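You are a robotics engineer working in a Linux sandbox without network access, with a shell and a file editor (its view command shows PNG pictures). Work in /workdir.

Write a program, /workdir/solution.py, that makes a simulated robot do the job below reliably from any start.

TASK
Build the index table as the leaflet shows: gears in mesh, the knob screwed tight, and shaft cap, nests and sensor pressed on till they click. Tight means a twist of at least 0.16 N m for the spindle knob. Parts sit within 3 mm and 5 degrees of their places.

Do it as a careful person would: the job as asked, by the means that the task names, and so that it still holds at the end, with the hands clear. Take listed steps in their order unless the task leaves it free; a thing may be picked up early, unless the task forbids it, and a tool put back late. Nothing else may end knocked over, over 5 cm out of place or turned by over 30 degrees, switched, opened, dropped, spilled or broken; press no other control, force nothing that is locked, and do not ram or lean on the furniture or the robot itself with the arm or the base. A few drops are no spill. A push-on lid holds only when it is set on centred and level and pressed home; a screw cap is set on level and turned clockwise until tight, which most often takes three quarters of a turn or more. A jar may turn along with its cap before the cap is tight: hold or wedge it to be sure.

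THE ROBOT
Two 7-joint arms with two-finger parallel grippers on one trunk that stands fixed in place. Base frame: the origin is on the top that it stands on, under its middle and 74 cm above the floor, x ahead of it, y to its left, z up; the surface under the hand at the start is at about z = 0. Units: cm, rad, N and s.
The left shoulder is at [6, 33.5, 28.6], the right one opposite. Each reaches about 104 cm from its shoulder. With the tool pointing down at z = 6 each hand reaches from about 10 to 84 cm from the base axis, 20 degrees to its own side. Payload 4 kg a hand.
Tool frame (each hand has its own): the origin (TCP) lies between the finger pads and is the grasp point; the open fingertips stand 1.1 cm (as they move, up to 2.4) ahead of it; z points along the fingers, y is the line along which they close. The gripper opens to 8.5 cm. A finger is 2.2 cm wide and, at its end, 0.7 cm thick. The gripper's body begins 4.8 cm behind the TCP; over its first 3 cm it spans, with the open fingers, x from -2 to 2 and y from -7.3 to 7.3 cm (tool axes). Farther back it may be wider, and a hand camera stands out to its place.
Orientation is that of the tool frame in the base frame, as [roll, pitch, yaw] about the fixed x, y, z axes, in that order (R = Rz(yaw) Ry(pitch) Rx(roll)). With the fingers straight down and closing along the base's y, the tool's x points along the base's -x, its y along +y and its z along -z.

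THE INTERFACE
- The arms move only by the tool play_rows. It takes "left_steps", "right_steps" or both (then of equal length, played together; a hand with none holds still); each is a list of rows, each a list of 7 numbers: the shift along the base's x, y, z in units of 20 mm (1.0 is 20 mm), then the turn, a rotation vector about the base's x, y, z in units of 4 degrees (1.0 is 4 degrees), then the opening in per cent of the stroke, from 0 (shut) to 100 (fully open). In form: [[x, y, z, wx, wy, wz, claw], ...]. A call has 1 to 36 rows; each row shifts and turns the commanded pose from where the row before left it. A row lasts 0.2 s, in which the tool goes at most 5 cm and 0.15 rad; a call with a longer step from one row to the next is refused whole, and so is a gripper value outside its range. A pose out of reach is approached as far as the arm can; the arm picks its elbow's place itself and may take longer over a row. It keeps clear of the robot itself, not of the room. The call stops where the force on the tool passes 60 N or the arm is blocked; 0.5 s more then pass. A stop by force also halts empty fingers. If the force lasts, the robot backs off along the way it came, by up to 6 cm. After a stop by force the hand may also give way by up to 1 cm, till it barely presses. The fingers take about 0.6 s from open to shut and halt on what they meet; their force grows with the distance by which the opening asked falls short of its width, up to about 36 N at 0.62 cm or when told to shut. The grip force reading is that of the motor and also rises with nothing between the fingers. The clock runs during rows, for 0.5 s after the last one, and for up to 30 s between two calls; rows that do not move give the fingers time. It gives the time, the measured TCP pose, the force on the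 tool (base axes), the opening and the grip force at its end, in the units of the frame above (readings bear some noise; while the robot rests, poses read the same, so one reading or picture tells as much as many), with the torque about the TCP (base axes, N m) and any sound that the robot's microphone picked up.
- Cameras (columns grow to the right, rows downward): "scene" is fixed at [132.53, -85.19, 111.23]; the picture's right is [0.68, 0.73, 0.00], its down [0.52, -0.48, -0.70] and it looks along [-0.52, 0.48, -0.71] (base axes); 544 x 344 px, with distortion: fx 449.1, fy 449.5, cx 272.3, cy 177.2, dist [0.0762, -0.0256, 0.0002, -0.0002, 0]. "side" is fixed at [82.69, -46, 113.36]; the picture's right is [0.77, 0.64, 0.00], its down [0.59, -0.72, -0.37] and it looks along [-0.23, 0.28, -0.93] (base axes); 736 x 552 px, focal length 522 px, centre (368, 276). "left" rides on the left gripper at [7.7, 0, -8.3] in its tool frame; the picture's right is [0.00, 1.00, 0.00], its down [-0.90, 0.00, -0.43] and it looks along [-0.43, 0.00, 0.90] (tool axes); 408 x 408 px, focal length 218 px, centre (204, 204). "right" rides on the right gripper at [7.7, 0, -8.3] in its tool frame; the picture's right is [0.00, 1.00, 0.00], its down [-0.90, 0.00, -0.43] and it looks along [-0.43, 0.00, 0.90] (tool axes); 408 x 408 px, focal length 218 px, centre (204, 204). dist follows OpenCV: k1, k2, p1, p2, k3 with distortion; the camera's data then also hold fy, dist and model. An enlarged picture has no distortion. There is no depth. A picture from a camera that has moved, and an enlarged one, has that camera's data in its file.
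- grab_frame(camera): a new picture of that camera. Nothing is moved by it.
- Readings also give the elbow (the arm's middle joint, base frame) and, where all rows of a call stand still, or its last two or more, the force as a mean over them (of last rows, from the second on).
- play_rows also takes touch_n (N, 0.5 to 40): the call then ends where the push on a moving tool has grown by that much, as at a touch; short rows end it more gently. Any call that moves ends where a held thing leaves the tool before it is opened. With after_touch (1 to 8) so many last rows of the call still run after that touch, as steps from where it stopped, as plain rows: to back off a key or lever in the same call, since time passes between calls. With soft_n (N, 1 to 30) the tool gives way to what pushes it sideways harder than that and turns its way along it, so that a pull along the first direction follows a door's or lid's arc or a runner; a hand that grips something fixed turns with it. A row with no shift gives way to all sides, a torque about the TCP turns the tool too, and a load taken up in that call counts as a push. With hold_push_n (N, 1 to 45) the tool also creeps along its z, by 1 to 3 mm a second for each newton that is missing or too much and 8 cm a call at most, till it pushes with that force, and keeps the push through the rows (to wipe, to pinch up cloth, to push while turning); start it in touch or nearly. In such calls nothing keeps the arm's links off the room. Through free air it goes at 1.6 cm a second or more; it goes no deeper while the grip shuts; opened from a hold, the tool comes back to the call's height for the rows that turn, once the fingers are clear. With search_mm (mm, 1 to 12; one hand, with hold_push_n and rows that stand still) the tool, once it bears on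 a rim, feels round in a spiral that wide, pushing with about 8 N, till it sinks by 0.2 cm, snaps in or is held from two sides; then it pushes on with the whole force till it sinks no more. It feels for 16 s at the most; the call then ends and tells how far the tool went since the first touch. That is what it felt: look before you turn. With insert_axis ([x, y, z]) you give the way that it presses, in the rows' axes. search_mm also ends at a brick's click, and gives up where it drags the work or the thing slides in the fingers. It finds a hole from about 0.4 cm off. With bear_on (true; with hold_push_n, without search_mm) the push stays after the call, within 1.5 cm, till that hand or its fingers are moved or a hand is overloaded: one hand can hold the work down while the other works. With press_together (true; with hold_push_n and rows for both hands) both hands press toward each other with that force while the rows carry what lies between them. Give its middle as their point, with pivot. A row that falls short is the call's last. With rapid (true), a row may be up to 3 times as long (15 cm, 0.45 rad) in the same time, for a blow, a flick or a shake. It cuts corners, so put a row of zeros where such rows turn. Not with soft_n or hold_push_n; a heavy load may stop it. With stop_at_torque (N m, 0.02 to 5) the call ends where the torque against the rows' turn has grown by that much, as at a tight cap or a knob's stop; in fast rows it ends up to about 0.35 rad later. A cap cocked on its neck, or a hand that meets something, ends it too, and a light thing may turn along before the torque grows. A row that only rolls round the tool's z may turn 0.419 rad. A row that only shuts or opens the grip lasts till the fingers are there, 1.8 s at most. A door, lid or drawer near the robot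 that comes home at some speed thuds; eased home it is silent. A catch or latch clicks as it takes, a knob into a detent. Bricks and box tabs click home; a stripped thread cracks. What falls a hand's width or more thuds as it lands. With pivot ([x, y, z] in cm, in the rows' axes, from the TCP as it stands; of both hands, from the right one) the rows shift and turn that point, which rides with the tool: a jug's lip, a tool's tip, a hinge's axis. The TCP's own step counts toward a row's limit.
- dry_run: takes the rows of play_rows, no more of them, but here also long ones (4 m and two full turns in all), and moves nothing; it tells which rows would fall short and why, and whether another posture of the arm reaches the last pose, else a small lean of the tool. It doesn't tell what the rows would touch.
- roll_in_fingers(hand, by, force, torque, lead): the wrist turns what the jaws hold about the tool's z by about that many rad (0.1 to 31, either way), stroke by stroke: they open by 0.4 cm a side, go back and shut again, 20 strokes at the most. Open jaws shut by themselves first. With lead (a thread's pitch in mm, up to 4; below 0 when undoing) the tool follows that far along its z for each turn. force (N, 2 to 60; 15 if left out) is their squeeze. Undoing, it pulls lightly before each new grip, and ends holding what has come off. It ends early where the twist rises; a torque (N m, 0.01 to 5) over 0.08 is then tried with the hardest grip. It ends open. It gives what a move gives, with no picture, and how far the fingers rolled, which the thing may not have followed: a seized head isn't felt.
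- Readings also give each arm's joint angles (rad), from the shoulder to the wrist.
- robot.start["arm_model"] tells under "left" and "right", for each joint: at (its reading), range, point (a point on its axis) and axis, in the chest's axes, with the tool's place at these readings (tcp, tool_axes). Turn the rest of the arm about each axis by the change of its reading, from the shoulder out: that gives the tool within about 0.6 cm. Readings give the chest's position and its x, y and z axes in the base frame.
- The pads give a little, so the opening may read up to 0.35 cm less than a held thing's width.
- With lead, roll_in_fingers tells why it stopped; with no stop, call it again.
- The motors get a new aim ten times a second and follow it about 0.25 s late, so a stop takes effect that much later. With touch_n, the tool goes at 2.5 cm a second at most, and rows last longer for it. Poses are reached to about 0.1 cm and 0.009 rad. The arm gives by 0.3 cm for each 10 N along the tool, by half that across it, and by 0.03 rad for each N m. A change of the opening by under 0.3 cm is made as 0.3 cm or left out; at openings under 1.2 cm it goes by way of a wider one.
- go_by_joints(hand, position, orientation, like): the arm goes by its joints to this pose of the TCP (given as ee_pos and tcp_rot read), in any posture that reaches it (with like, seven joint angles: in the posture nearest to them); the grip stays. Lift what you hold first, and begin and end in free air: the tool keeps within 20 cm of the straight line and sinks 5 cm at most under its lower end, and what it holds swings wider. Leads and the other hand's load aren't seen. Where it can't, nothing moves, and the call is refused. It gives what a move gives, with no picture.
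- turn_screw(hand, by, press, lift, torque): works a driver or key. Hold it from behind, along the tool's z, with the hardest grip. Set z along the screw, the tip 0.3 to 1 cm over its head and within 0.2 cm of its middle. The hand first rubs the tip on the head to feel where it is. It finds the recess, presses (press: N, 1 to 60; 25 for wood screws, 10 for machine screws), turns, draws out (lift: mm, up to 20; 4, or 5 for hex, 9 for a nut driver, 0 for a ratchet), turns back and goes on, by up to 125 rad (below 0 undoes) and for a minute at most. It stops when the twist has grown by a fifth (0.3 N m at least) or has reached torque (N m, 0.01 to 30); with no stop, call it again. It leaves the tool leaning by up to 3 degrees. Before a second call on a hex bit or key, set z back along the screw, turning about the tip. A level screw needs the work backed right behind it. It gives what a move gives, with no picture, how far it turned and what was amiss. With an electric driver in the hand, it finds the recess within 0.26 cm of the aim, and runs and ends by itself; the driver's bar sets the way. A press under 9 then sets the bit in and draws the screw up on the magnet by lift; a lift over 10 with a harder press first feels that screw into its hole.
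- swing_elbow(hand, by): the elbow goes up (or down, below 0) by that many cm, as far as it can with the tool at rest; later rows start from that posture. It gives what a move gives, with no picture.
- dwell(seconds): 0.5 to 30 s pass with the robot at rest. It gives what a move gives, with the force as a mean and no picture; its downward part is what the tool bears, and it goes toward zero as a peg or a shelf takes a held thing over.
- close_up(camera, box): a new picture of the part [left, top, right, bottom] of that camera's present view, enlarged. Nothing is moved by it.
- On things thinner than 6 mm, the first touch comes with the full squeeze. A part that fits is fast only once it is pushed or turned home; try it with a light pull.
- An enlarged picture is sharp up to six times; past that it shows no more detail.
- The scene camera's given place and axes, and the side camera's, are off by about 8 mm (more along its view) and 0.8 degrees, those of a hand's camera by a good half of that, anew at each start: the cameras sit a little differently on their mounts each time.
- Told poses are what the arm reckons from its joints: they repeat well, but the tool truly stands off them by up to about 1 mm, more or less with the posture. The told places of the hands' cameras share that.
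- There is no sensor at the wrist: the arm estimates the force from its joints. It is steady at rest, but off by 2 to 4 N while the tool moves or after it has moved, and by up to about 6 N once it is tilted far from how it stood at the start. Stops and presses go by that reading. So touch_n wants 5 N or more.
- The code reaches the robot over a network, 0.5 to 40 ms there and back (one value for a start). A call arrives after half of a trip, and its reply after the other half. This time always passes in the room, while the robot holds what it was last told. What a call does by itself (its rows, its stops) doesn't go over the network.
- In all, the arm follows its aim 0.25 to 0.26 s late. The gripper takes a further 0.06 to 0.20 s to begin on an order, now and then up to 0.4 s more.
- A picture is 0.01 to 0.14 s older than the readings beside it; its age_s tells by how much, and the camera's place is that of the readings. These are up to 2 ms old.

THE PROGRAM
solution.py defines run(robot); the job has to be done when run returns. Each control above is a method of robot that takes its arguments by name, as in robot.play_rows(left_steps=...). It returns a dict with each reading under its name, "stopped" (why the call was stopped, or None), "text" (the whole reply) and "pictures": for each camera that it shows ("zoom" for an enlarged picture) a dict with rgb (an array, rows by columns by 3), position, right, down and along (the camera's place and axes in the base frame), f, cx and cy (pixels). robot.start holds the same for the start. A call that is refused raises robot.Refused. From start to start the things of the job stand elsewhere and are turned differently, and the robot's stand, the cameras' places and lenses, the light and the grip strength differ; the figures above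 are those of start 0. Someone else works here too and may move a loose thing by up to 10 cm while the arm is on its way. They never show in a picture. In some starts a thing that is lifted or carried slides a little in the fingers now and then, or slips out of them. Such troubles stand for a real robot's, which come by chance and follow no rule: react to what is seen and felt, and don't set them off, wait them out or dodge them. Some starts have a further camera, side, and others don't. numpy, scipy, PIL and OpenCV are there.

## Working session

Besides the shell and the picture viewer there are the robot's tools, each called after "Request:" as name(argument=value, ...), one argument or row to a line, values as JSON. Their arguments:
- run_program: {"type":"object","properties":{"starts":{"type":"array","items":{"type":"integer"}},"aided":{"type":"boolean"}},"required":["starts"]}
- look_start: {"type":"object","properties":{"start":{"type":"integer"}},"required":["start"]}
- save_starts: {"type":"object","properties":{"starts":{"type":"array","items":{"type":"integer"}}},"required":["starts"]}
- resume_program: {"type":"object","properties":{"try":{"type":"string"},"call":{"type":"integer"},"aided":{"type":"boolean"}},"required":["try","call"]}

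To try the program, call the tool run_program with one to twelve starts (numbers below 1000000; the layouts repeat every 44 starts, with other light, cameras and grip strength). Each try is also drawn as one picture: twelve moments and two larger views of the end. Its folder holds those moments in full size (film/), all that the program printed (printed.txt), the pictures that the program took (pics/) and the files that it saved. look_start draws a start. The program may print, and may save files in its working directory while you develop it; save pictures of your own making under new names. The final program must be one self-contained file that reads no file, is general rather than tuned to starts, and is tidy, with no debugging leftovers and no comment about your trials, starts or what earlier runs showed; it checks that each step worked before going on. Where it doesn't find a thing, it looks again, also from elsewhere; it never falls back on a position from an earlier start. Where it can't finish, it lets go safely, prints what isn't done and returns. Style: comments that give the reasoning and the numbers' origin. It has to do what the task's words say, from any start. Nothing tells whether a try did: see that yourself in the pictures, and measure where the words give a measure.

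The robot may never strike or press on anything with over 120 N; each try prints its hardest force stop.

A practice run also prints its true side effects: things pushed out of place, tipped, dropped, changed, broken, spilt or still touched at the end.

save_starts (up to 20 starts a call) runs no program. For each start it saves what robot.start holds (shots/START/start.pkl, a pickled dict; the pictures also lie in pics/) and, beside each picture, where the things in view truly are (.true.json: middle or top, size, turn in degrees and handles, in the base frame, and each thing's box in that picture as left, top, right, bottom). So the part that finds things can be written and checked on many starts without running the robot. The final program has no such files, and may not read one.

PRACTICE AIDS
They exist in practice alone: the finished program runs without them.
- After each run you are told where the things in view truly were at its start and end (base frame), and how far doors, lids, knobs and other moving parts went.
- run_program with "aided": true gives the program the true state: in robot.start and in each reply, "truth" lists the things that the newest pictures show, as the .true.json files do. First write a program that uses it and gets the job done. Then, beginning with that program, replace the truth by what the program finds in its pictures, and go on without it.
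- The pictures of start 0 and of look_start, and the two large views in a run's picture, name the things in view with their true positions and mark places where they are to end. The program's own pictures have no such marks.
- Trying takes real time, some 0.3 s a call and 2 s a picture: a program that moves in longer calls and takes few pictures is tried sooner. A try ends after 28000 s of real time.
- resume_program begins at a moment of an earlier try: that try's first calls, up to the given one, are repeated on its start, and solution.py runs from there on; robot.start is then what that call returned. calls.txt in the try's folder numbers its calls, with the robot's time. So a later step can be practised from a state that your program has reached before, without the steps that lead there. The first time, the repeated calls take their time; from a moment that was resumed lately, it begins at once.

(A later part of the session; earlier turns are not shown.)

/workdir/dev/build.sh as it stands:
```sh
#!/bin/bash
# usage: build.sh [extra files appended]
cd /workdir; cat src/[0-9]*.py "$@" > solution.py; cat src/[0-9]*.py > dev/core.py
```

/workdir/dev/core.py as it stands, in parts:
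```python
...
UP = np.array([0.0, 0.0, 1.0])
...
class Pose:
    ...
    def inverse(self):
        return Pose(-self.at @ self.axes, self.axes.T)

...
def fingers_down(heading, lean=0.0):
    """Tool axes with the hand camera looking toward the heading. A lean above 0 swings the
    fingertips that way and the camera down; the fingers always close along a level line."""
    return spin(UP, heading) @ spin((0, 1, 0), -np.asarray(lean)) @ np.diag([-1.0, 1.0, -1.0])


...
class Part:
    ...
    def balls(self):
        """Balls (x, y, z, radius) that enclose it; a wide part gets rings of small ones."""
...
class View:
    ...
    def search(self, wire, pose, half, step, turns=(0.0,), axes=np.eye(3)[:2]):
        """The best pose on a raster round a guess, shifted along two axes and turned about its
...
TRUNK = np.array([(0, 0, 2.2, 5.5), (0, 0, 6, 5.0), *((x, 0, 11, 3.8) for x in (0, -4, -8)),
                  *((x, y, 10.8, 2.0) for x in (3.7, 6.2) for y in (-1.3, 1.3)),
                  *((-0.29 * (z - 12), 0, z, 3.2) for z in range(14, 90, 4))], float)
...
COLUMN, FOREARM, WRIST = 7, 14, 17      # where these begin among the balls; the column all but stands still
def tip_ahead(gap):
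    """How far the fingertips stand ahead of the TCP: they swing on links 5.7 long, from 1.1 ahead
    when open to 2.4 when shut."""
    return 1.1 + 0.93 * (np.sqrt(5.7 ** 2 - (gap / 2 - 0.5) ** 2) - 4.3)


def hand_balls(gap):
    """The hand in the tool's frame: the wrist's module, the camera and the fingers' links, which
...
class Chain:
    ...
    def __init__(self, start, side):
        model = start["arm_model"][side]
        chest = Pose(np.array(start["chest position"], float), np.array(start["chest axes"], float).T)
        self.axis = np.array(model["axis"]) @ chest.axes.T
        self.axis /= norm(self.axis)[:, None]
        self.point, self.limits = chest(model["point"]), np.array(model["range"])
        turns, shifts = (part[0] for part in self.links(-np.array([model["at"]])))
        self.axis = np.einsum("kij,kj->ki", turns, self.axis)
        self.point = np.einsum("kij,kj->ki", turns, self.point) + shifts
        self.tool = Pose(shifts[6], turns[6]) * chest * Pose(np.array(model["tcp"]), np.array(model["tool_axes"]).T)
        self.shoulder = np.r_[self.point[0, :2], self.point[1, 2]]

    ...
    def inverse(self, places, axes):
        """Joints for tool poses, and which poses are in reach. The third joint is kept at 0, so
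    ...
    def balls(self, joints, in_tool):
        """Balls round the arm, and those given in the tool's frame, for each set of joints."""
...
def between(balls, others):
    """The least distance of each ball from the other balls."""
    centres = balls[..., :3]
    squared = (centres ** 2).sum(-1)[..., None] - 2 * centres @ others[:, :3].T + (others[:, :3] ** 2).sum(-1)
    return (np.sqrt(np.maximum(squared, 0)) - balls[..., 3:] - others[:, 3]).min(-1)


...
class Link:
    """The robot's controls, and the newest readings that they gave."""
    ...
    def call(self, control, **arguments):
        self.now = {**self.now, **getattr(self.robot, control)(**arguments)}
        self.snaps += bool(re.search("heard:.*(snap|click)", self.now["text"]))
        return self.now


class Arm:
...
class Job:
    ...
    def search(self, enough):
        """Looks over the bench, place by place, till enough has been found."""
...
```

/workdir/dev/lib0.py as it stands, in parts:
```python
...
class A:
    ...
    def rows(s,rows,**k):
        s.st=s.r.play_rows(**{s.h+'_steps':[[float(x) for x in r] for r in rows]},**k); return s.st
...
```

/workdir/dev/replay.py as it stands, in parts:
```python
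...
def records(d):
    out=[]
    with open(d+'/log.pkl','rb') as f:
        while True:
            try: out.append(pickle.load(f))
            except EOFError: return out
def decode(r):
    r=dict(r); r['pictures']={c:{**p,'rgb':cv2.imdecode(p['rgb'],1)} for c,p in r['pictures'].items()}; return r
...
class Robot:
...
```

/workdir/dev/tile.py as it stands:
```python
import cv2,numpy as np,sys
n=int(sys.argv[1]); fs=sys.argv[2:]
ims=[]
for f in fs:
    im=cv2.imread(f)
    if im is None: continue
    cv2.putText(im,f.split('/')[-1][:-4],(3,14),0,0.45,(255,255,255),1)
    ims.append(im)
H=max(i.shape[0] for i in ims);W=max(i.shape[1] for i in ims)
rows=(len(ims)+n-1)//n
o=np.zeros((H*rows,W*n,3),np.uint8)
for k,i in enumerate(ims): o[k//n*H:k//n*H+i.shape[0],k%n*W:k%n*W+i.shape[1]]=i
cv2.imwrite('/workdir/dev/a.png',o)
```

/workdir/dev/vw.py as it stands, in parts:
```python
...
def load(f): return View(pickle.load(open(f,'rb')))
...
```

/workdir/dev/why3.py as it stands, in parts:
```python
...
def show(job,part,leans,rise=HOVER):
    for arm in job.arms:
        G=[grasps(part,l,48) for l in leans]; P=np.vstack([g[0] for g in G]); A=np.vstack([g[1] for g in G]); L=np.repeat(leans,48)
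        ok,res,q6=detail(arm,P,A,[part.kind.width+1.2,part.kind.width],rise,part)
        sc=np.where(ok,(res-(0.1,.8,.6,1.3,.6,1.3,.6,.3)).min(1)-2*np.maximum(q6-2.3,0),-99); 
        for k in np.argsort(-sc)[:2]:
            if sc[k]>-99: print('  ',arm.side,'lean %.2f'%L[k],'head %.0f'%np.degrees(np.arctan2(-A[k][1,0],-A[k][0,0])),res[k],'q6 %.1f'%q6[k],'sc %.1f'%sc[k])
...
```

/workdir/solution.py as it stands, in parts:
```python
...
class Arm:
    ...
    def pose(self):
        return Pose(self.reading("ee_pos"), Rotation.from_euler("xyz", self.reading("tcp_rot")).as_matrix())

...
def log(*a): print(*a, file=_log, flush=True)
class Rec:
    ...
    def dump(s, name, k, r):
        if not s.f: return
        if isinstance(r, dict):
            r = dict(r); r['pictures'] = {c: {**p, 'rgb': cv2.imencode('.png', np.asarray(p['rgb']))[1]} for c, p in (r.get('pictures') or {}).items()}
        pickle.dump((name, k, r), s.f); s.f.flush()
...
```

```bash
cd /workdir/dev; cat > show.sh <<'EOF'
#!/bin/bash
# show.sh RUN : replays a run with its own solution, keeping the overlays in dev/draw_RUN
cd /workdir/dev; DRAWDIR=/workdir/dev/draw_$1 OMP_NUM_THREADS=1 python replay.py ../runs/$1 ../runs/$1/solution.py > /tmp/r_$1.txt 2>&1; tail -1 /tmp/r_$1.txt | cut -c1-150
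EOF
chmod +x show.sh; sed -i "s#os.environ\['DRAW'\]='/workdir/dev/draw'; shutil.rmtree('/workdir/dev/draw',True); os.makedirs('/workdir/dev/draw')#D=os.environ['DRAW']=os.environ.get('DRAWDIR','/workdir/dev/draw'); shutil.rmtree(D,True); os.makedirs(D)#" replay.py; (./show.sh 011_start44; ./show.sh 011_start65) & (./show.sh 011_start52;  ./show.sh 011_start83); wait; grep -n "hold #\|TROUBLE\|STEP" ../runs/011_start52/dev.txt | sed -n 1,22p | cut -c1-100; ls draw_011_start52 | tr '\n' ' ' | sed 's/.png//g'
```

```text
real 36 cpu 36 rss 237
real 45 cpu 45 rss 238
real 35 cpu 35 rss 238
real 84 cpu 84 rss 273
14:STEP bearing t 74.6
15:   hold #55 left [-0.   -0.04 -0.02] [ 0.04  0.29 -0.  ] gap 3.6
19:STEP large gear t 101.4
20:   hold #71 left [-0.01 -0.06  0.12] [-0.1   0.1  -0.08] gap 3.27
25:STEP small gear t 130.1
28:STEP small gear t 159.3
29:   hold #103 left [-0.18 -0.09  0.15] [-0.08  0.19 -0.02] gap 3.93
36:STEP shaft cap t 196.6
37:  TROUBLE the shaft cap sits askew in the fingers
39:STEP shaft cap t 220.9
41:  TROUBLE the shaft cap sits askew in the fingers
42:STEP shaft cap t 242.9
44:  TROUBLE the shaft cap sits askew in the fingers
46:STEP shaft cap t 265.2
48:   hold #177 left [-0.02 -0.03  0.02] [-0.19  0.52  0.  ] gap 1.82
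55:STEP index disc t 284.7
56:   hold #195 left [0.07 0.01 0.09] [-0.09  0.08 -0.72] gap 4.16
61:STEP collar t 309.3
62:   hold #211 left [ 0.06 -0.02 -0.03] [0.14 0.13 0.  ] gap 3.17
69:STEP spindle knob t 335.0
70:   hold #228 left [0.01 0.02 0.04] [-0.12  0.27  0.  ] gap 3.2
78:STEP nest t 534.2
f003_001 f003_002 f003_003 f003_004 f003_005 f003_006 f004_007 f006_008 f006_009 f006_010 f006_011 f006_012 f006_013 f007_014 f009_015 f009_016 f009_017 f009_018 f009_019 f009_020 f010_021 f012_022 f012_023 f012_024 f012_025 f012_026 f012_027 f013_028 f016_029 f016_030 f016_031 f016_032 f016_033 f016_034 f017_035 f019_036 f019_037 f019_038 f019_039 f019_040 f019_041 f020_042 f022_043 f022_044 f022_045 f022_046 f022_047 f022_048 f023_049 f025_050 f025_051 f025_052 f025_053 f025_054 f025_055 f026_056 f028_057 f029_058 f030_059 f030_060 f030_061 f031_062 f031_063 f031_064 f032_065 f032_066 f033_067 f033_068 f034_069 f034_070 f034_071 f035_072 f036_073 f037_074 f037_075 f040_076 f040_077 f043_078 f043_079 f043_080 f044_081 f044_082 f044_083 f048_084 f055_085 f060_086 f064_087 f071_088 f076_089 f081_090 f096_091 f103_092 f109_093 f113_094 f120_095 f131_096 f131_097 f131_098 f132_099 f139_100 f150_101 f150_102 f150_103 f151_104 f158_105 f169_106 f169_107 f169_108 f170_109 f177_110 f183_111 f187_112 f195_113 f200_114 f204_115 f211_116 f217_117 f221_118 f228_119 f236_120 f240_121 f247_122 f253_123 f257_124 f264_125 f270_126 f274_127 f281_128 f287_129 f293_130 f307_131 f315_132 f321_133 f325_134 f333_135 f346_136 f354_137 f367_138 f375_139 f388_140 f396_141 f409_142 f417_143 f430_144 f438_145 
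```

```bash
cd /workdir/dev; python tile.py 4 draw_011_start52/f120* draw_011_start52/f139* draw_011_start52/f333* draw_011_start52/f354* draw_011_start44/f25[2-6]* draw_011_start44/f27[1-5]* draw_011_start44/f28[9]* draw_011_start44/f29[0-2]* draw_011_start44/f303* draw_011_start44/f30[89]* draw_011_start44/f31[0-1]* draw_011_start65/f30[5]* ; ls draw_011_start44/f2[5-9]* draw_011_start44/f3[01]* | sed 's/.*\///' | tr '\n' ' '
```

```text
f254_116.png f259_117.png f267_118.png f273_119.png f278_120.png f285_121.png f291_122.png f296_123.png f303_124.png f309_125.png [ WARN:0@0.040] global loadsave.cpp:275 findDecoder imread_('draw_011_start44/f28[9]*'): can't open/read file: check file path/integrity
[ WARN:0@0.054] global loadsave.cpp:275 findDecoder imread_('draw_011_start44/f31[0-1]*'): can't open/read file: check file path/integrity
```

View /workdir/dev/a.png

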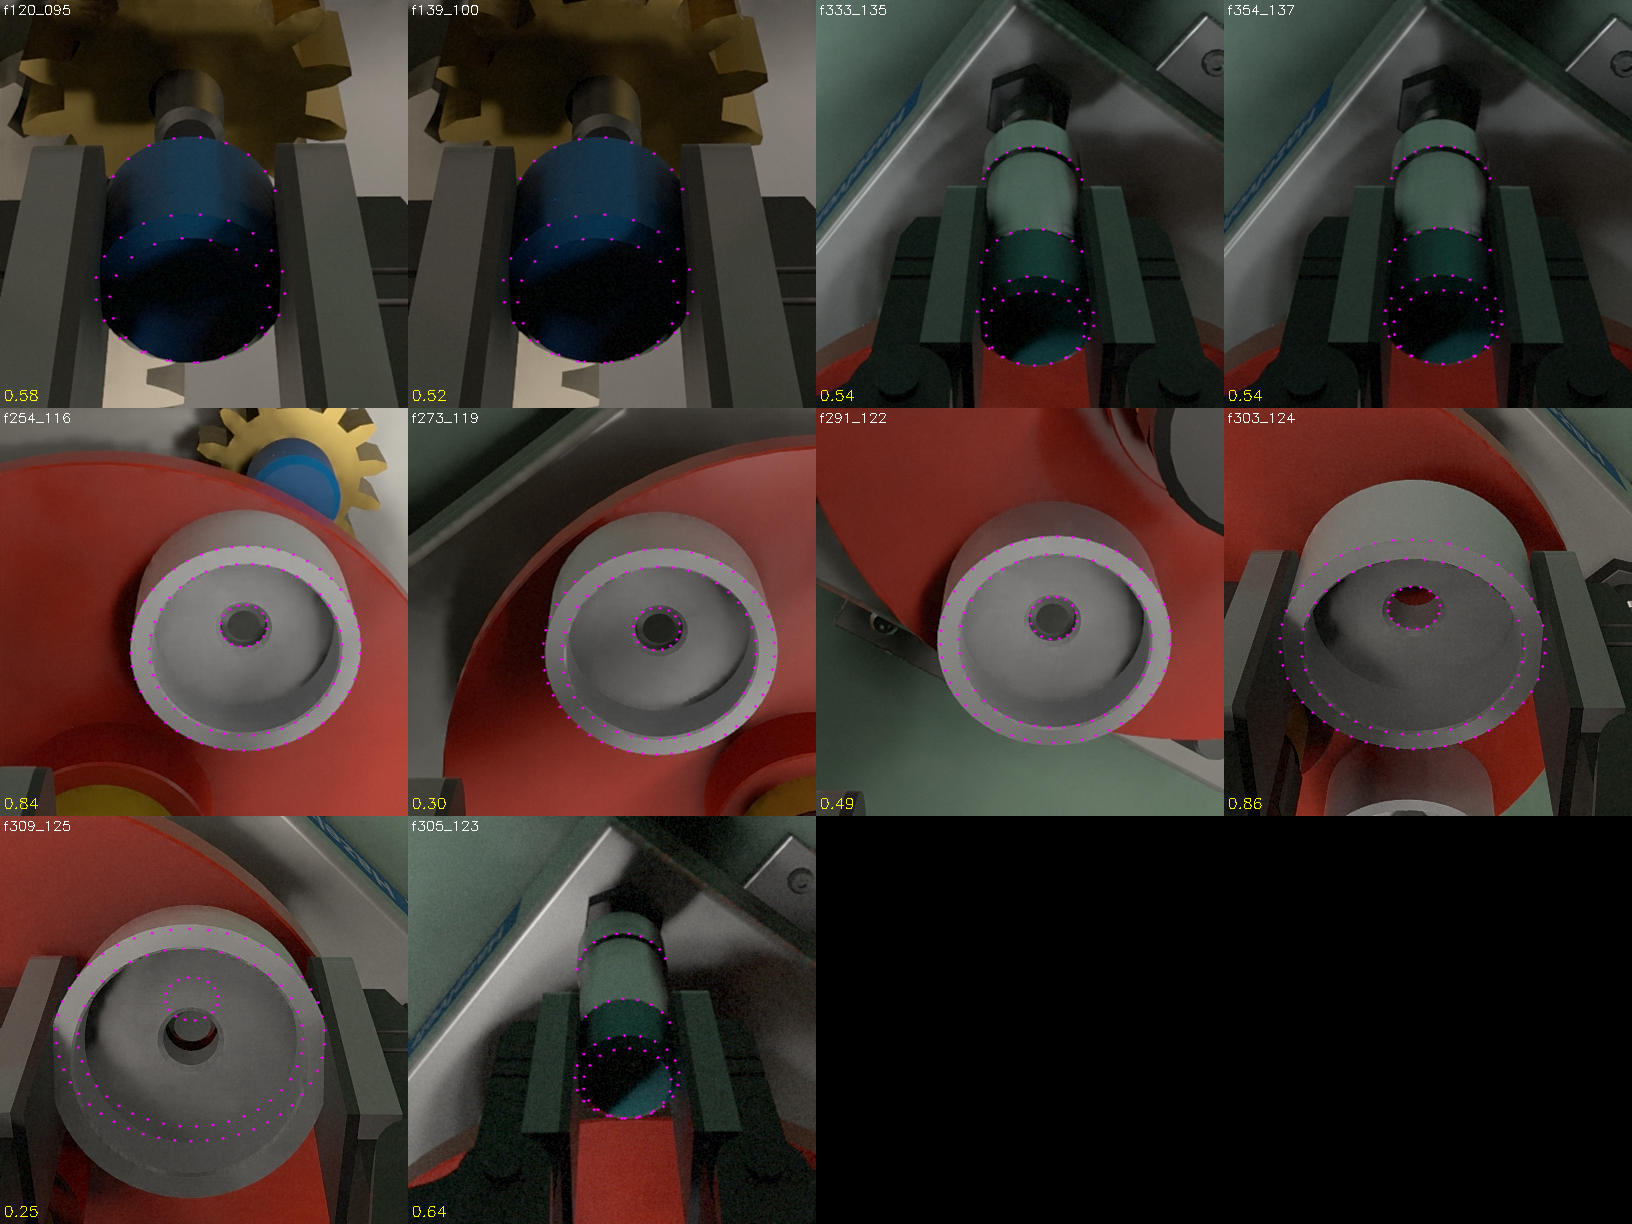

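```bash
cd /workdir/dev; cat > calls.py <<'EOF'
import sys,numpy as np
from replay import records
np.set_printoptions(precision=2,suppress=True,linewidth=200)
L=records('../runs/'+sys.argv[1]); L=[x for x in L if not isinstance(x[2],str)]
for i in range(int(sys.argv[2]),int(sys.argv[3])+1):
    n,k,r=L[i]; s=k.get('hand') or k.get('camera') or ('left' if 'left_steps' in k else 'right'); rows=k.get(s+'_steps',[])
    print(i,n[:6],s[0],len(rows) or '',rows and round(rows[-1][6]) or '',r.get('time'),r.get(s+'_ee_pos'),r.get(s+'_tcp_rot'),r.get(s+'_finger_gap'),r.get(s+'_grip_force'),r.get(s+'_wrist_force'),(r['stopped'] or '')[:30])
EOF
for s in 44 56 64 65; do grep -B4 -A4 "didn't get" ../runs/011_start$s/dev.txt | cut -c1-130; echo; done; python calls.py 011_start84 131 141
```

```text
   inspect (array([ 0.01, -0.04,  0.02]), np.float64(0.0))
STEP large gear t 111.8
  CHANGED the large gear was brought nearer
STEP large gear t 148.7
  TROUBLE the fingers didn't get the large gear
STEP large gear t 167.3
  blob #92 grey [18.13 28.43] w 12.3 -> ('large gear', array([18.17, 27.68]), np.float64(81.1))
   #105 t=191.7 play_rows {'touch_n': 6} stopped in row 9 (right hand): the force on the tool changed by as much as was asked; the
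  CHANGED the large gear was brought nearer

STEP nest t 573.7
   #259 t=601.6 play_rows {'touch_n': 6} stopped in row 9 (left hand): the force on the tool changed by as much as was asked; the 
  CHANGED the nest was brought nearer
STEP nest t 604.0
  TROUBLE the fingers didn't get the nest
STEP nest t 627.4
  blob #275 grey [ 2.62 18.77] w 2.5 -> ('nest', array([ 2.98, 17.62]), np.float64(0.0))
   hold #291 right [-0.04 -0.03  0.  ] [-0.03  0.02 -0.  ] gap 3.96
   #293 t=657.0 play_rows {'touch_n': 7} stopped in row 7 (right hand): the force on the tool changed by as much as was asked; the

   #213 t=559.1 play_rows {'hold_push_n': 28, 'insert_axis': [0, 0, -1]} heard: snap
   home True -0.45 [-5.   3.3 27. ] gap 4.0
   inspect (array([-0.11, -0.03, -0.06]), np.float64(-0.4))
STEP nest t 562.8
  TROUBLE the fingers didn't get the nest
STEP nest t 575.9
   hold #237 left [ 0.04  0.02 -0.01] [-0.11  0.14  0.  ] gap 3.92
   down -0.07 [0.9 1.4 7.9] gap 3.92
   #240 t=597.6 play_rows {'hold_push_n': 28, 'insert_axis': [0, 0, -1]} heard: snap

   down 2.17 [ 0.   0.3 -2. ] gap 3.56
   home True 2.17 [ 0.   0.3 -2. ] gap 3.56
   inspect (array([-0.02,  0.01,  0.01]), np.float64(-0.0))
STEP large gear t 110.5
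  TROUBLE the fingers didn't get the large gear
STEP large gear t 123.7
  blob #75 grey [18.29 -8.34] w 11.2 -> ('large gear', array([18.12, -7.61]), np.float64(86.8))
   hold #86 left [ 0.03 -0.02  0.04] [-0.02 -0.03 -0.06] gap 3.36
   #88 t=145.7 play_rows {'touch_n': 7} stopped in row 34 (left hand): the force on the tool changed by as much as was asked; the 

131 close_ l   None None None None None None 
132 play_r l 1 34 225.2 [24.01, -30.24, 18.65] [3.14, -0.002, -1.559] 2.94 0.0 [0.6, -1.1, -1.5] 
133 go_by_ l   230.8 [14.06, -36.0, 11.8] [-3.142, 0.321, 0.176] 2.94 0.0 [0.6, -2.3, 0.0] 
134 grab_f l   None None None None None None 
135 close_ l   None None None None None None 
136 play_r l 3 34 232.0 [14.07, -36.06, 10.94] [3.14, 0.321, 0.175] 2.94 0.0 [2.3, -2.3, 0.4] 
137 play_r l 5 34 232.7 [14.06, -36.03, 10.89] [-3.142, 0.321, 0.176] 2.94 0.2 [2.3, -2.4, 0.3] 
138 play_r l 1  233.9 [14.06, -36.03, 10.89] [-3.142, 0.321, 0.176] 0.0 23.5 [2.3, -2.3, 0.2] 
139 play_r l 2  234.8 [14.07, -36.03, 10.89] [-3.142, 0.321, 0.176] 0.0 23.2 [2.3, -2.3, 0.3] 
140 play_r l 1 34 235.9 [14.07, -36.03, 10.89] [-3.142, 0.321, 0.176] 2.88 0.1 [2.3, -2.3, 0.2] 
141 play_r l 5 34 236.9 [14.01, -35.96, 13.01] [-3.142, 0.321, 0.176] 2.88 0.1 [0.1, -2.8, 1.2] 
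```

```bash
cd /workdir; cat > dev/x4.py <<'EOF'


np.set_printoptions(precision=1, suppress=True, linewidth=200)
def run(robot):
    import pickle
    start = dict(robot.start); start['arm_model'] = pickle.load(open('/workdir/dev/model84.pkl','rb'))[0] if False else MODEL
    robot.start.update(start)
    link = Link(robot); arms = [Arm(link, s) for s in ('left', 'right')]; arms[0].other, arms[1].other = arms[1], arms[0]
    out = []
    def probe(arm, name, centre, direction, heading, lean, gap, far=17, z=0.25):
        d = np.array([np.cos(direction), np.sin(direction), 0]); axes = fingers_down(heading, lean); dip = 1.1 * np.sin(lean)
        def tool(r): return Pose(np.array([*centre, 0]) + r * d + dip * np.cross(axes[:, 1], UP) + (z + abs(dip)) * UP - tip_ahead(1.8) * axes[:, 2], axes)
        radii = far - 0.4 * np.arange(30)
        poses = [Pose(tool(far + 8).at + 14 * UP, axes)] + [tool(r) for r in radii]; rows, last = [], arm.pose
        for p in poses:
            rows.append([*map(float, (p.at - last.at) / 2), *map(float, np.degrees(Rotation.from_matrix(p.axes @ last.axes.T).as_rotvec()) / 4), 100 * gap / 8.5]); last = p
        t = robot.dry_run(**{arm.side + '_steps': rows})['text']
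        m = re.search(r'rows? (\d+)', t); k = int(m.group(1)) - 2 if m else 29
        q, ok = arm.chain.inverse(tool(radii[max(k, 0)]).at, axes); B = arm.chain.balls(q, hand_balls(gap))[0]
        o = np.vstack([TRUNK, arm.other.balls()]); dist = between(B, o)[COLUMN:]; own = between(B[FOREARM:], B[:COLUMN - 1])
        print(name, arm.side, 'dir %.0f head %.0f lean %.2f gap %.1f z %.0f: k %d r %.1f' % (np.degrees(direction), np.degrees(heading - direction), lean, gap, z, k, radii[max(k, 0)]), ok[0], 'oth %.1f ball %d own %.1f ball %d' % (dist.min(), dist.argmin() + COLUMN - 22, own.min(), own.argmin() + FOREARM - 22), (re.findall(r'would meet ([^;]*)', t) or [t[:60]])[0])
        out.append(t)
    L, Rr = arms
    for lean in (0, 0.32, 0.5, 0.7):
        probe(L, 'col', (6, -33.5), 0, np.pi, lean, 2.9)
    probe(L, 'col', (6, -33.5), 0, np.pi, 0.5, 5.1)
    probe(L, 'col', (6, -33.5), 0, np.pi, 0.5, 2.9, z=9)
    probe(L, 'col', (6, -33.5), 0.8, np.pi + 0.8, 0.5, 2.9)
    probe(L, 'col', (6, -33.5), 0, np.pi + 0.6, 0.6, 2.9)
    probe(L, 'col', (6, -33.5), 0, np.pi + 1.2, 0.7, 2.9)
    probe(L, 'col', (6, -33.5), 0, np.pi + 1.57, 0.0, 2.9)
    for lean in (0, 0.32, 0.6):
        probe(L, 'trunk', (0, 0), 0, np.pi, lean, 2.9)
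        probe(L, 'trunk', (0, 0), 1.2, np.pi + 1.2, lean, 2.9)
    for lean in (0.5, 0.75):
        probe(Rr, 'own', (6, -33.5), -0.8, np.pi - 0.8, lean, 2.9)
        probe(Rr, 'own', (6, -33.5), -0.8, np.pi - 1.4, lean, 2.9)
    print(out[1][:700])
EOF
cd dev; python - <<'EOF'
from replay import records
L=records('../runs/011_start84'); open('x4m.py','w').write('\nMODEL = '+repr(L[0][2]['arm_model'])+'\n')
EOF
cd ..; dev/build.sh dev/x4m.py dev/x4.py; sed -n 130,137p runs/011_start84/calls.txt | cut -c1-100
```

```text
130 223.4 s play_rows
131 223.4 s close_up
132 225.2 s play_rows
133 230.8 s go_by_joints
134 230.9 s grab_frame
135 231.1 s close_up
136 232.0 s play_rows
137 232.7 s play_rows
```

Request:
resume_program(
  try="011_start84",
  call=132,
)

```text
start 84: the program ran to its end; ended at 226 s after 20 calls; force stops 0; side effects: none; picture: runs/012_start84/film.png
truly, at the start (base frame, cm): bearing middle [37.5, -20.4, 0.5], turned 23.0 degrees; large gear middle [43.2, -62.0, 2.6], turned 79.0 degrees; small gear middle [22.0, -50.2, 0.7], turned -152.0 degrees; index disc middle [22.8, 14.0, 1.2], turned -178.0 degrees; collar middle [11.8, -59.5, 0.5], turned 160.0 degrees; shaft cap middle [13.7, -36.1, 0.7], turned 166.0 degrees; spindle knob middle [31.2, -48.8, 1.0], turned 60.0 degrees; position sensor middle [19.7, -64.4, 2.3], turned 57.0 degrees; workpiece nest middle [30.9, -4.2, 0.9], turned 25.0 degrees; workpiece nest middle [19.9, -5.1, 0.9], turned 166.0 degrees; workpiece nest middle [13.5, -23.1, 0.9], turned 57.0 degrees; workpiece nest middle [-2.3, -16.5, 0.9], turned -114.0 degrees; leaflet middle [54.8, -28.7, 13.3], turned -91.0 degrees
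truly, at the end (base frame, cm): bearing middle [24.0, -23.0, 3.5], turned -29.0 degrees; large gear middle [24.0, -23.0, 6.6], turned 90.0 degrees; small gear middle [24.0, -30.4, 4.5], turned -115.0 degrees; index disc middle [22.8, 14.0, 1.2], turned -178.0 degrees; collar middle [11.8, -59.5, 0.5], turned 160.0 degrees; shaft cap middle [13.7, -36.1, 0.7], turned 166.0 degrees; spindle knob middle [31.2, -48.8, 1.0], turned 60.0 degrees; position sensor middle [19.7, -64.4, 2.3], turned 57.0 degrees; workpiece nest middle [30.9, -4.2, 0.9], turned 25.0 degrees; workpiece nest middle [19.9, -5.1, 0.9], turned 166.0 degrees; workpiece nest middle [13.5, -23.1, 0.9], turned 57.0 degrees; workpiece nest middle [-2.3, -16.5, 0.9], turned -114.0 degrees; leaflet middle [54.8, -28.7, 13.3], turned -91.0 degrees
th 12.7 ball 13 own 50.8 ball -8 left hand would fall short: row 1, 2, 3, 4, 5, 6, 7, 8, 9, 1
col left dir 0 head 180 lean 0.50 gap 5.1 z 0: k -1 r 17.0 False oth 10.7 ball 14 own 50.7 ball -8 left hand would fall short: row 1, 2, 30, 31 (row 1: joint 4
col left dir 0 head 180 lean 0.50 gap 2.9 z 9: k -1 r 17.0 False oth 11.9 ball 23 own 50.8 ball -8 left hand would fall short: row 1, 2, 3, 4, 5, 6, 7, 28, 29,
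col left dir 46 head 180 lean 0.50 gap 2.9 z 0: k 28 r 5.8 True oth -0.7 ball 23 own 35.5 ball -8 the robot's body
col left dir 0 head 214 lean 0.60 gap 2.9 z 0: k -1 r 17.0 True oth 9.5 ball 22 own 44.1 ball -8 left hand would fall short: row 1, 28, 29, 30, 31 (row 1: jo
col left dir 0 head 249 lean 0.70 gap 2.9 z 0: k 21 r 8.6 True oth 0.2 ball 11 own 33.1 ball -8 the robot's body
col left dir 0 head 270 lean 0.00 gap 2.9 z 0: k 12 r 12.2 True oth -1.0 ball -6 own 46.5 ball -8 the robot's body
trunk left dir 0 head 180 lean 0.00 gap 2.9 z 0: k 26 r 6.6 True oth -4.6 ball -1 own 19.6 ball -6 the robot's body
trunk left dir 69 head 180 lean 0.00 gap 2.9 z 0: k -1 r 17.0 False oth 8.7 ball -1 own 2.3 ball 3 left hand would fall short: row 1, 2, 3, 4, 5, 6, 7, 8, 9, 1
trunk left dir 0 head 180 lean 0.32 gap 2.9 z 0: k 29 r 5.4 True oth -3.3 ball -1 own 20.7 ball -6 the robot's body
trunk left dir 69 head 180 lean 0.32 gap 2.9 z 0: k -1 r 17.0 False oth 7.8 ball 23 own -2.7 ball -6 left hand would fall short: row 1, 2, 3, 4, 5, 6, 7, 8, 9, 1
trunk left dir 0 head 180 lean 0.60 gap 2.9 z 0: k 29 r 5.4 True oth -1.1 ball 23 own 22.0 ball 9 the robot's body
trunk left dir 69 head 180 lean 0.60 gap 2.9 z 0: k -1 r 17.0 False oth 12.0 ball 23 own -2.9 ball -6 left hand would fall short: row 1, 2, 3, 4, 5, 6, 7, 8, 9, 1
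own right dir -46 head 180 lean 0.50 gap 2.9 z 0: k 25 r 7.0 False oth 2.5 ball -6 own 1.1 ball 23 right hand would fall short: row 27, 28, 29, 30, 31 (row 27:
own right dir -46 head 146 lean 0.50 gap 2.9 z 0: k 23 r 7.8 False oth 6.0 ball -15 own 0.9 ball 13 right hand would fall short: row 25, 26, 27, 28, 29, 30, 31 
own right dir -46 head 180 lean 0.75 gap 2.9 z 0: k 29 r 5.4 True oth 2.0 ball -15 own -0.4 ball 23 every row is in reach
own right dir -46 head 146 lean 0.75 gap 2.9 z 0: k 27 r 6.2 True oth 6.4 ball -15 own -0.6 ball 14 the robot's body
left hand would fall short: row 1, 2, 26, 27, 28, 29, 30, 31 (row 1: joint 4 at its end (1 is at the shoulder); short by 5.0 cm and 0.942 rad; no clear posture reaches the last pose from here)
```

```bash
cd /workdir; python - <<'EOF'
s=open('dev/x4.py').read()
s=s.replace("m = re.search(r'rows? (\\d+)', t); k = int(m.group(1)) - 2 if m else 29","m = re.search(r'short: row ([\\d, ]+)', t); bad = set(map(int, re.findall(r'\\d+', m.group(1)))) if m else set(); k = max([j for j in range(1, 32) if j not in bad] + [0]) - 1; k = min(k, 29)")
s=s.replace("poses = [Pose(tool(far + 8).at + 14 * UP, axes)]","poses = [Pose(tool(far).at + 6 * UP, axes)]")
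s=s.replace("t[:60]])[0])","''])[0], file=F, flush=True)").replace("    out = []\n","    out = []; F = open('dev.txt', 'w')\n")
a=s.index("    for lean in (0, 0.32, 0.5, 0.7):")
s=s[:a]+'''    for d in (0.3, -0.3):
      for lean in (0, 0.32, 0.5, 0.7):
        for z in (0.25, 4, 9):
            probe(L, 'col', (6, -33.5), d, np.pi + 0.18, lean, 2.9, far=15, z=z)
    for h in (0.5, 0.9, -0.5):
        for lean in (0.3, 0.6):
            probe(L, 'col', (6, -33.5), -0.32, np.pi + h, lean, 2.9, far=15)
    for h in (0, -0.5, -1.0):
      for lean in (0.6, 0.8):
        probe(Rr, 'own', (6, -33.5), -0.32, np.pi - 0.32 + h, lean, 2.9, far=15)
'''
open('dev/x4.py','w').write(s)
EOF
dev/build.sh dev/x4m.py dev/x4.py
```

```text
(no output)
```

Request:
resume_program(
  try="011_start84",
  call=133,
)

```text
start 84: the program ran to its end; ended at 232 s after 36 calls; force stops 0; side effects: none; picture: runs/013_start84/film.png
truly, at the start (base frame, cm): bearing middle [37.5, -20.4, 0.5], turned 23.0 degrees; large gear middle [43.2, -62.0, 2.6], turned 79.0 degrees; small gear middle [22.0, -50.2, 0.7], turned -152.0 degrees; index disc middle [22.8, 14.0, 1.2], turned -178.0 degrees; collar middle [11.8, -59.5, 0.5], turned 160.0 degrees; shaft cap middle [13.7, -36.1, 0.7], turned 166.0 degrees; spindle knob middle [31.2, -48.8, 1.0], turned 60.0 degrees; position sensor middle [19.7, -64.4, 2.3], turned 57.0 degrees; workpiece nest middle [30.9, -4.2, 0.9], turned 25.0 degrees; workpiece nest middle [19.9, -5.1, 0.9], turned 166.0 degrees; workpiece nest middle [13.5, -23.1, 0.9], turned 57.0 degrees; workpiece nest middle [-2.3, -16.5, 0.9], turned -114.0 degrees; leaflet middle [54.8, -28.7, 13.3], turned -91.0 degrees
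truly, at the end (base frame, cm): large gear middle [24.0, -23.0, 6.6], turned 90.0 degrees; small gear middle [24.0, -30.4, 4.5], turned -115.0 degrees; index disc middle [22.8, 14.0, 1.2], turned -178.0 degrees; collar middle [11.8, -59.5, 0.5], turned 160.0 degrees; shaft cap middle [13.7, -36.1, 0.7], turned 166.0 degrees; spindle knob middle [31.2, -48.8, 1.0], turned 60.0 degrees; position sensor middle [19.7, -64.4, 2.3], turned 57.0 degrees; workpiece nest middle [30.9, -4.2, 0.9], turned 25.0 degrees; workpiece nest middle [19.9, -5.1, 0.9], turned 166.0 degrees; workpiece nest middle [13.5, -23.1, 0.9], turned 57.0 degrees; workpiece nest middle [-2.3, -16.5, 0.9], turned -114.0 degrees; leaflet middle [54.8, -28.7, 13.3], turned -91.0 degrees
```

```bash
cd /workdir; cat runs/013_start84/dev.txt | sed 's/gap 2.9 //; s/the robot.s//'
```

```text
col left dir 17 head 173 lean 0.00 z 0: k 10 r 11.0 True oth -2.2 ball -6 own 43.8 ball -8 the other arm
col left dir 17 head 173 lean 0.00 z 4: k 10 r 11.0 True oth -2.0 ball -6 own 44.1 ball -8  body
col left dir 17 head 173 lean 0.00 z 9: k 10 r 11.0 True oth -1.4 ball -6 own 44.8 ball -8  body
col left dir 17 head 173 lean 0.32 z 0: k 19 r 7.4 True oth 1.1 ball 13 own 44.3 ball -8  body
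col left dir 17 head 173 lean 0.32 z 4: k 19 r 7.4 True oth 1.2 ball 14 own 44.5 ball -8  body
col left dir 17 head 173 lean 0.32 z 9: k 19 r 7.4 True oth 0.8 ball -1 own 45.1 ball -8 the other arm
col left dir 17 head 173 lean 0.50 z 0: k 23 r 5.8 True oth -0.4 ball 14 own 44.6 ball -8  body
col left dir 17 head 173 lean 0.50 z 4: k 20 r 7.0 True oth 0.9 ball 14 own 44.8 ball -8  body
col left dir 17 head 173 lean 0.50 z 9: k 20 r 7.0 True oth 0.9 ball 14 own 45.3 ball -8  body
col left dir 17 head 173 lean 0.70 z 0: k 24 r 5.4 True oth -0.8 ball 14 own 45.4 ball -8  body
col left dir 17 head 173 lean 0.70 z 4: k 20 r 7.0 True oth 1.0 ball 14 own 45.5 ball -8  body
col left dir 17 head 173 lean 0.70 z 9: k 20 r 7.0 True oth 1.0 ball 14 own 45.7 ball -8  body
col left dir -17 head 208 lean 0.00 z 0: k 11 r 10.6 True oth -2.7 ball -7 own 48.6 ball -8 the other arm
col left dir -17 head 208 lean 0.00 z 4: k 11 r 10.6 True oth -2.4 ball -6 own 48.9 ball -8  body
col left dir -17 head 208 lean 0.00 z 9: k 11 r 10.6 True oth -1.9 ball -6 own 49.5 ball -8 
col left dir -17 head 208 lean 0.32 z 0: k 18 r 7.8 True oth 0.6 ball 22 own 47.7 ball -8  body
col left dir -17 head 208 lean 0.32 z 4: k 18 r 7.8 True oth 0.8 ball 22 own 47.9 ball -8 
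col left dir -17 head 208 lean 0.32 z 9: k 19 r 7.4 True oth 0.7 ball 22 own 48.3 ball -8 
col left dir -17 head 208 lean 0.50 z 0: k 21 r 6.6 True oth -0.5 ball 22 own 47.5 ball -8 
col left dir -17 head 208 lean 0.50 z 4: k 19 r 7.4 True oth 0.5 ball 22 own 48.0 ball -8 
col left dir -17 head 208 lean 0.50 z 9: k 19 r 7.4 True oth 0.7 ball 22 own 48.4 ball -8 
col left dir -17 head 208 lean 0.70 z 0: k 22 r 6.2 True oth -0.8 ball 23 own 48.0 ball -8 
col left dir -17 head 208 lean 0.70 z 4: k 19 r 7.4 True oth 0.6 ball 22 own 48.6 ball -8 
col left dir -17 head 208 lean 0.70 z 9: k 19 r 7.4 True oth 0.8 ball 23 own 48.8 ball -8 
col left dir -18 head 227 lean 0.30 z 0: k 17 r 8.2 True oth 0.4 ball 9 own 45.6 ball -8  body
col left dir -18 head 227 lean 0.60 z 0: k 20 r 7.0 True oth -0.7 ball 22 own 43.6 ball -8  body
col left dir -18 head 250 lean 0.30 z 0: k 12 r 10.2 True oth 0.5 ball 9 own 43.8 ball -8  body
col left dir -18 head 250 lean 0.60 z 0: k 16 r 8.6 True oth 0.2 ball 11 own 39.2 ball -8  body
col left dir -18 head 170 lean 0.30 z 0: k -1 r 15.0 False oth 7.0 ball 5 own 50.8 ball -8 
col left dir -18 head 170 lean 0.60 z 0: k -1 r 15.0 False oth 4.2 ball 13 own 50.8 ball -8 
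own right dir -18 head 180 lean 0.60 z 0: k 14 r 9.4 True oth -5.1 ball -14 own 3.2 ball 23 the other arm
own right dir -18 head 180 lean 0.80 z 0: k 25 r 5.0 True oth -6.6 ball -14 own -1.1 ball 23  body
own right dir -18 head 151 lean 0.60 z 0: k 22 r 6.2 False oth -3.1 ball -2 own -0.5 ball 14  body
own right dir -18 head 151 lean 0.80 z 0: k 22 r 6.2 True oth -1.0 ball -1 own -0.6 ball 14  body
own right dir -18 head 123 lean 0.60 z 0: k 18 r 7.8 False oth -1.5 ball -1 own 0.0 ball 13 
own right dir -18 head 123 lean 0.80 z 0: k 18 r 7.8 True oth 0.4 ball -1 own 0.1 ball 13  body
```

```bash
cd /workdir/dev; python calls.py 011_start83 351 357; echo; python calls.py 011_start83 462 470; grep -A12 "#354" ../runs/011_start83/dev.txt | cut -c1-120; grep -A6 "#466" ../runs/011_start83/dev.txt | cut -c1-120; grep -B3 "large gear sits" ../runs/011_start83/dev.txt | cut -c1-120; ls draw_011_start83 | sed -n '/f1[0-3]\|f3[5-9]/p' | tr '\n' ' '
```

```text
351 play_r r 6 60 762.3 [21.52, -9.39, 2.5] [3.14, 0.0, 1.011] 5.11 0.0 [-1.6, -0.4, 0.3] 
352 play_r r 1  763.7 [21.52, -9.38, 2.5] [3.14, -0.002, 1.005] 3.96 27.2 [-0.8, -0.9, 0.2] 
353 play_r r 5  765.4 [21.55, -9.43, 11.51] [3.14, -0.002, 1.005] 3.73 2.4 [-1.2, -1.6, -1.0] 
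354 go_by_ r   766.0 [21.55, -9.45, 11.49] [3.14, -0.002, 1.005] 0.0 21.0 [-1.0, -1.6, -0.6] stopped (right hand): the held
355 play_r r 2  766.9 [21.55, -9.44, 11.5] [3.14, -0.002, 1.005] 0.0 21.1 [-1.1, -1.6, -0.7] 
356 play_r r 1 60 768.0 [21.55, -9.44, 11.5] [3.14, -0.002, 1.005] 5.17 0.0 [-1.0, -1.6, -0.6] 
357 go_by_ r   774.3 [16.83, -60.99, 23.96] [-3.14, 0.0, -1.204] 5.17 0.1 [-0.3, -0.3, 1.0] 

462 play_r l 2 34 948.0 [1.13, -14.55, 10.25] [3.134, -0.002, -1.74] 2.88 0.1 [-0.6, 0.7, 0.1] 
463 play_r l 12 34 950.9 [1.16, -14.54, 4.61] [3.134, -0.002, -1.74] 2.88 0.1 [0.0, -0.1, 1.5] 
464 play_r l 1  951.9 [1.15, -14.54, 4.62] [3.134, -0.002, -1.74] 1.76 28.2 [-0.1, -0.2, 1.7] 
465 play_r l 5  953.4 [1.1, -14.53, 13.6] [3.134, -0.002, -1.74] 1.76 27.7 [0.9, 0.4, -1.3] 
466 go_by_ l   954.8 [1.73, -10.75, 16.79] [-3.131, 0.007, -1.707] 0.0 22.2 [-0.2, 1.1, 0.2] stopped (left hand): the held 
467 play_r l 2  955.7 [1.73, -10.75, 16.77] [-3.129, 0.009, -1.707] 0.0 22.5 [-0.2, 1.0, 0.2] 
468 play_r l 1 34 956.8 [1.73, -10.75, 16.77] [-3.129, 0.009, -1.707] 2.88 0.0 [-0.2, 1.0, 0.3] 
469 grab_f l   None None None None None None 
470 close_ l   None None None None None None 
   #354 t=766.0 go_by_joints {'hand': 'right'} stopped (right hand): the held thing left the tool; the commanded pose is
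  TROUBLE the right arm was stopped on its way: stopped (right hand): the held thing left the tool; the commanded pose i
STEP nest t 768.0
   #371 t=802.1 play_rows {'touch_n': 6} stopped in row 9 (left hand): the force on the tool changed by as much as was a
  CHANGED the nest was brought nearer
STEP nest t 804.5
   hold #390 right [-0.08 -0.01 -0.46] [ 0.02 -0.33  0.  ] gap 3.92
   down 0.08 [ 0.9 -2.   4.2] gap 3.92
   home False -0.09 [ -1.  -12.6  35.8] gap 3.92
   hold #396 right [ 0.06 -0.01  0.03] [0.01 0.1  0.  ] gap 3.92
   #398 t=851.7 play_rows {'touch_n': 7} stopped in row 4 (right hand): the force on the tool changed by as much as was 
   down 0.04 [ 1.2 -2.   4. ] gap 3.92
   home False -0.13 [ -0.1 -11.3  36. ] gap 3.92
   #466 t=954.8 go_by_joints {'hand': 'left'} heard: thud | stopped (left hand): the held thing left the tool; the comma
  TROUBLE the left arm was stopped on its way: stopped (left hand): the held thing left the tool; the commanded pose is 
STEP position sensor t 956.8
  blob #470 grey [  1.66 -14.51] w 3.5 -> None
  blob #471 teal [  1.65 -16.97] w 2.2 -> None
  blob #474 grey [  1.15 -14.72] w 2.5 -> None
  blob #475 teal [  1.61 -17.54] w 1.9 -> None
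   #91 t=167.3 play_rows {'touch_n': 6} stopped in row 9 (left hand): the force on the tool changed by as much as was as
  CHANGED the large gear was brought nearer
STEP large gear t 169.7
  TROUBLE the large gear sits askew in the fingers
   #112 t=203.9 play_rows {'touch_n': 6} stopped in row 9 (right hand): the force on the tool changed by as much as was 
STEP large gear t 206.3
  TROUBLE the large gear sits askew in the fingers
f107_097.png f118_098.png f125_099.png f136_100.png f361_130.png f381_131.png f390_132.png f396_133.png 
```

```bash
cd /workdir/dev; cat > pic.py <<'EOF'
"""pic.py RUN call... : writes the pictures of these calls to dev/p/"""
import sys,cv2,os,numpy as np
from replay import records,decode
L=[x for x in records('../runs/'+sys.argv[1]) if not isinstance(x[2],str)]; os.makedirs('p',exist_ok=True)
for i in map(int,sys.argv[2:]):
    for c,p in decode(L[i][2])['pictures'].items(): cv2.imwrite('p/%d.png'%i,(255*(p['rgb'][...,::-1]/255)**.7).astype(np.uint8))
EOF
python pic.py 011_start83 469 470; python tile.py 4 draw_011_start83/f107* draw_011_start83/f125* draw_011_start83/f136* draw_011_start83/f381* draw_011_start83/f390* draw_011_start83/f396* p/469.png p/470.png
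```

```text
(no output)
```

View /workdir/dev/a.png

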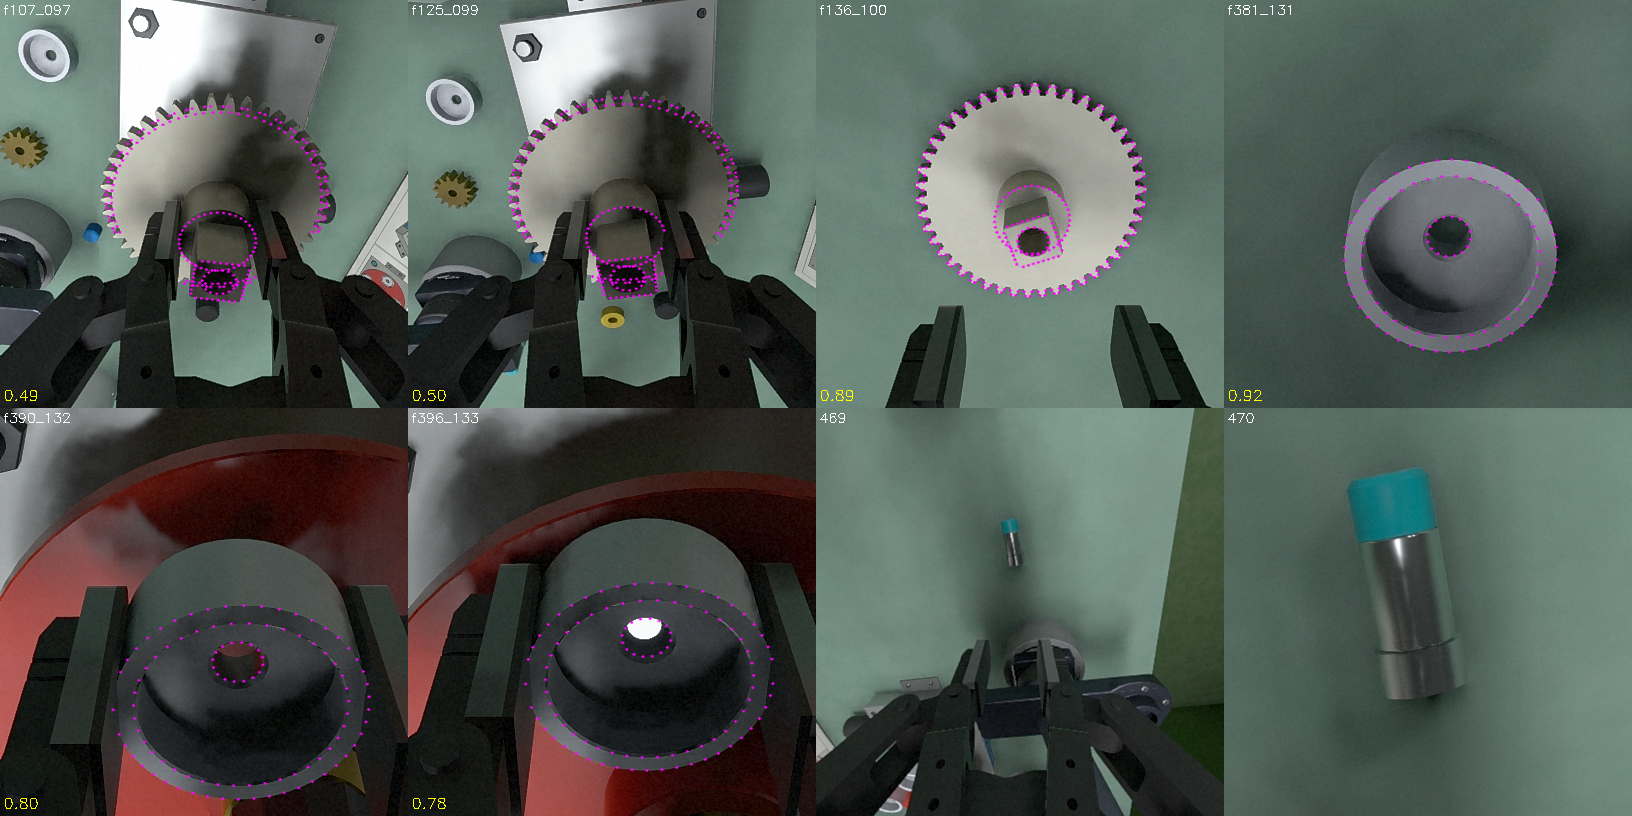

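```bash
cd /workdir/dev; cat > hold_data.py <<'EOF'
"""Replays runs and stores the picture, tool pose and assumed hold of each in-hand check."""
import sys,os,pickle,runpy,numpy as np,io,contextlib
from replay import *
os.environ['REPLAY']='1'
for name in sys.argv[1:]:
    d='../runs/'+name; out=[]; G={'__name__':'x'}
    with contextlib.redirect_stdout(io.StringIO()):
        exec(open(d+'/solution.py').read(),G); old=G['Job'].check_hold; rb=Robot(d)
        def ch(self,arm):
            rec=dict(run=name,kind=arm.held.kind.name,tool=(arm.pose.at,arm.pose.axes),held=(arm.held.pose.at.copy(),arm.held.pose.axes.copy()),mount=arm.mount,balls=arm.chain.balls(arm.joints,G['hand_balls'](arm.gap))[0],call=G['_n'][0]+1,picture=rb.log[rb.i+1][2]['pictures']['zoom'])
            out.append(rec); old(self,arm)
        G['Job'].check_hold=ch
        try: G['run'](rb)
        except BaseException as e: pass
    pickle.dump(out,open(f'hold_{name}.pkl','wb')); print(name,len(out),flush=True)
EOF
export OMP_NUM_THREADS=1; python hold_data.py 010_start3 011_start{44,52,56,57,61} & python hold_data.py 011_start{64,65,69,83,84}; wait; grep -h "fingers rolled\|roll_in" ../runs/011_start*/dev.txt | head -3; python - <<'EOF'
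from replay import records
import glob
for d in sorted(glob.glob('../runs/011_*')):
    print(d[-7:],[(round(r['fingers rolled'],1),r[k['hand']+'_ee_pos'][2],r[k['hand']+'_ft_torque'][2]) for n,k,r in records(d) if n=='roll_in_fingers'])
EOF
```

```text
010_start3 11
011_start64 12
011_start44 22
011_start65 14
011_start52 20
011_start69 13
011_start56 12
011_start57 17
011_start83 16
011_start61 12
011_start84 3
   #231 t=437.8 roll_in_fingers {'hand': 'right', 'by': 20, 'force': 30, 'torque': 0.25, 'lead': 1.25} fingers rolled: 15.882 | strokes: 6
   #232 t=498.6 roll_in_fingers {'hand': 'right', 'by': 20, 'force': 30, 'torque': 0.25, 'lead': 1.25} fingers rolled: 12.566 | strokes: 5
   #233 t=553.5 roll_in_fingers {'hand': 'right', 'by': 20, 'force': 30, 'torque': 0.25, 'lead': 1.25} fingers rolled: 8.762 | strokes: 5 | stopped: the twist at the wrist rose to the torque asked for
start44 [(15.9, 13.64, 0.09), (12.6, 13.42, 0.09), (8.8, 13.37, 0.04)]
start52 [(17.1, 13.5, 0.01), (12.6, 13.42, 0.04), (7.4, 13.35, 0.0)]
start56 [(17.1, 13.67, 0.04), (12.6, 13.53, 0.02), (7.9, 13.46, -0.21)]
start57 [(15.9, 13.63, -0.02), (12.6, 13.47, -0.05), (8.8, 13.29, 0.07)]
start61 [(16.1, 13.62, -0.01), (12.6, 13.37, 0.02), (8.8, 13.16, -0.03)]
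start64 [(15.5, 13.62, 0.1), (12.6, 13.47, 0.02), (9.4, 13.17, 0.01)]
start65 [(16.8, 13.48, -0.13), (12.6, 13.33, 0.05), (7.9, 13.16, 0.02)]
start69 [(17.1, 13.52, 0.01), (12.4, 13.34, 0.06), (7.9, 13.16, -0.04)]
start83 [(15.7, 13.4, 0.09), (12.7, 13.25, 0.07), (8.8, 13.14, 0.05)]
start84 []
```

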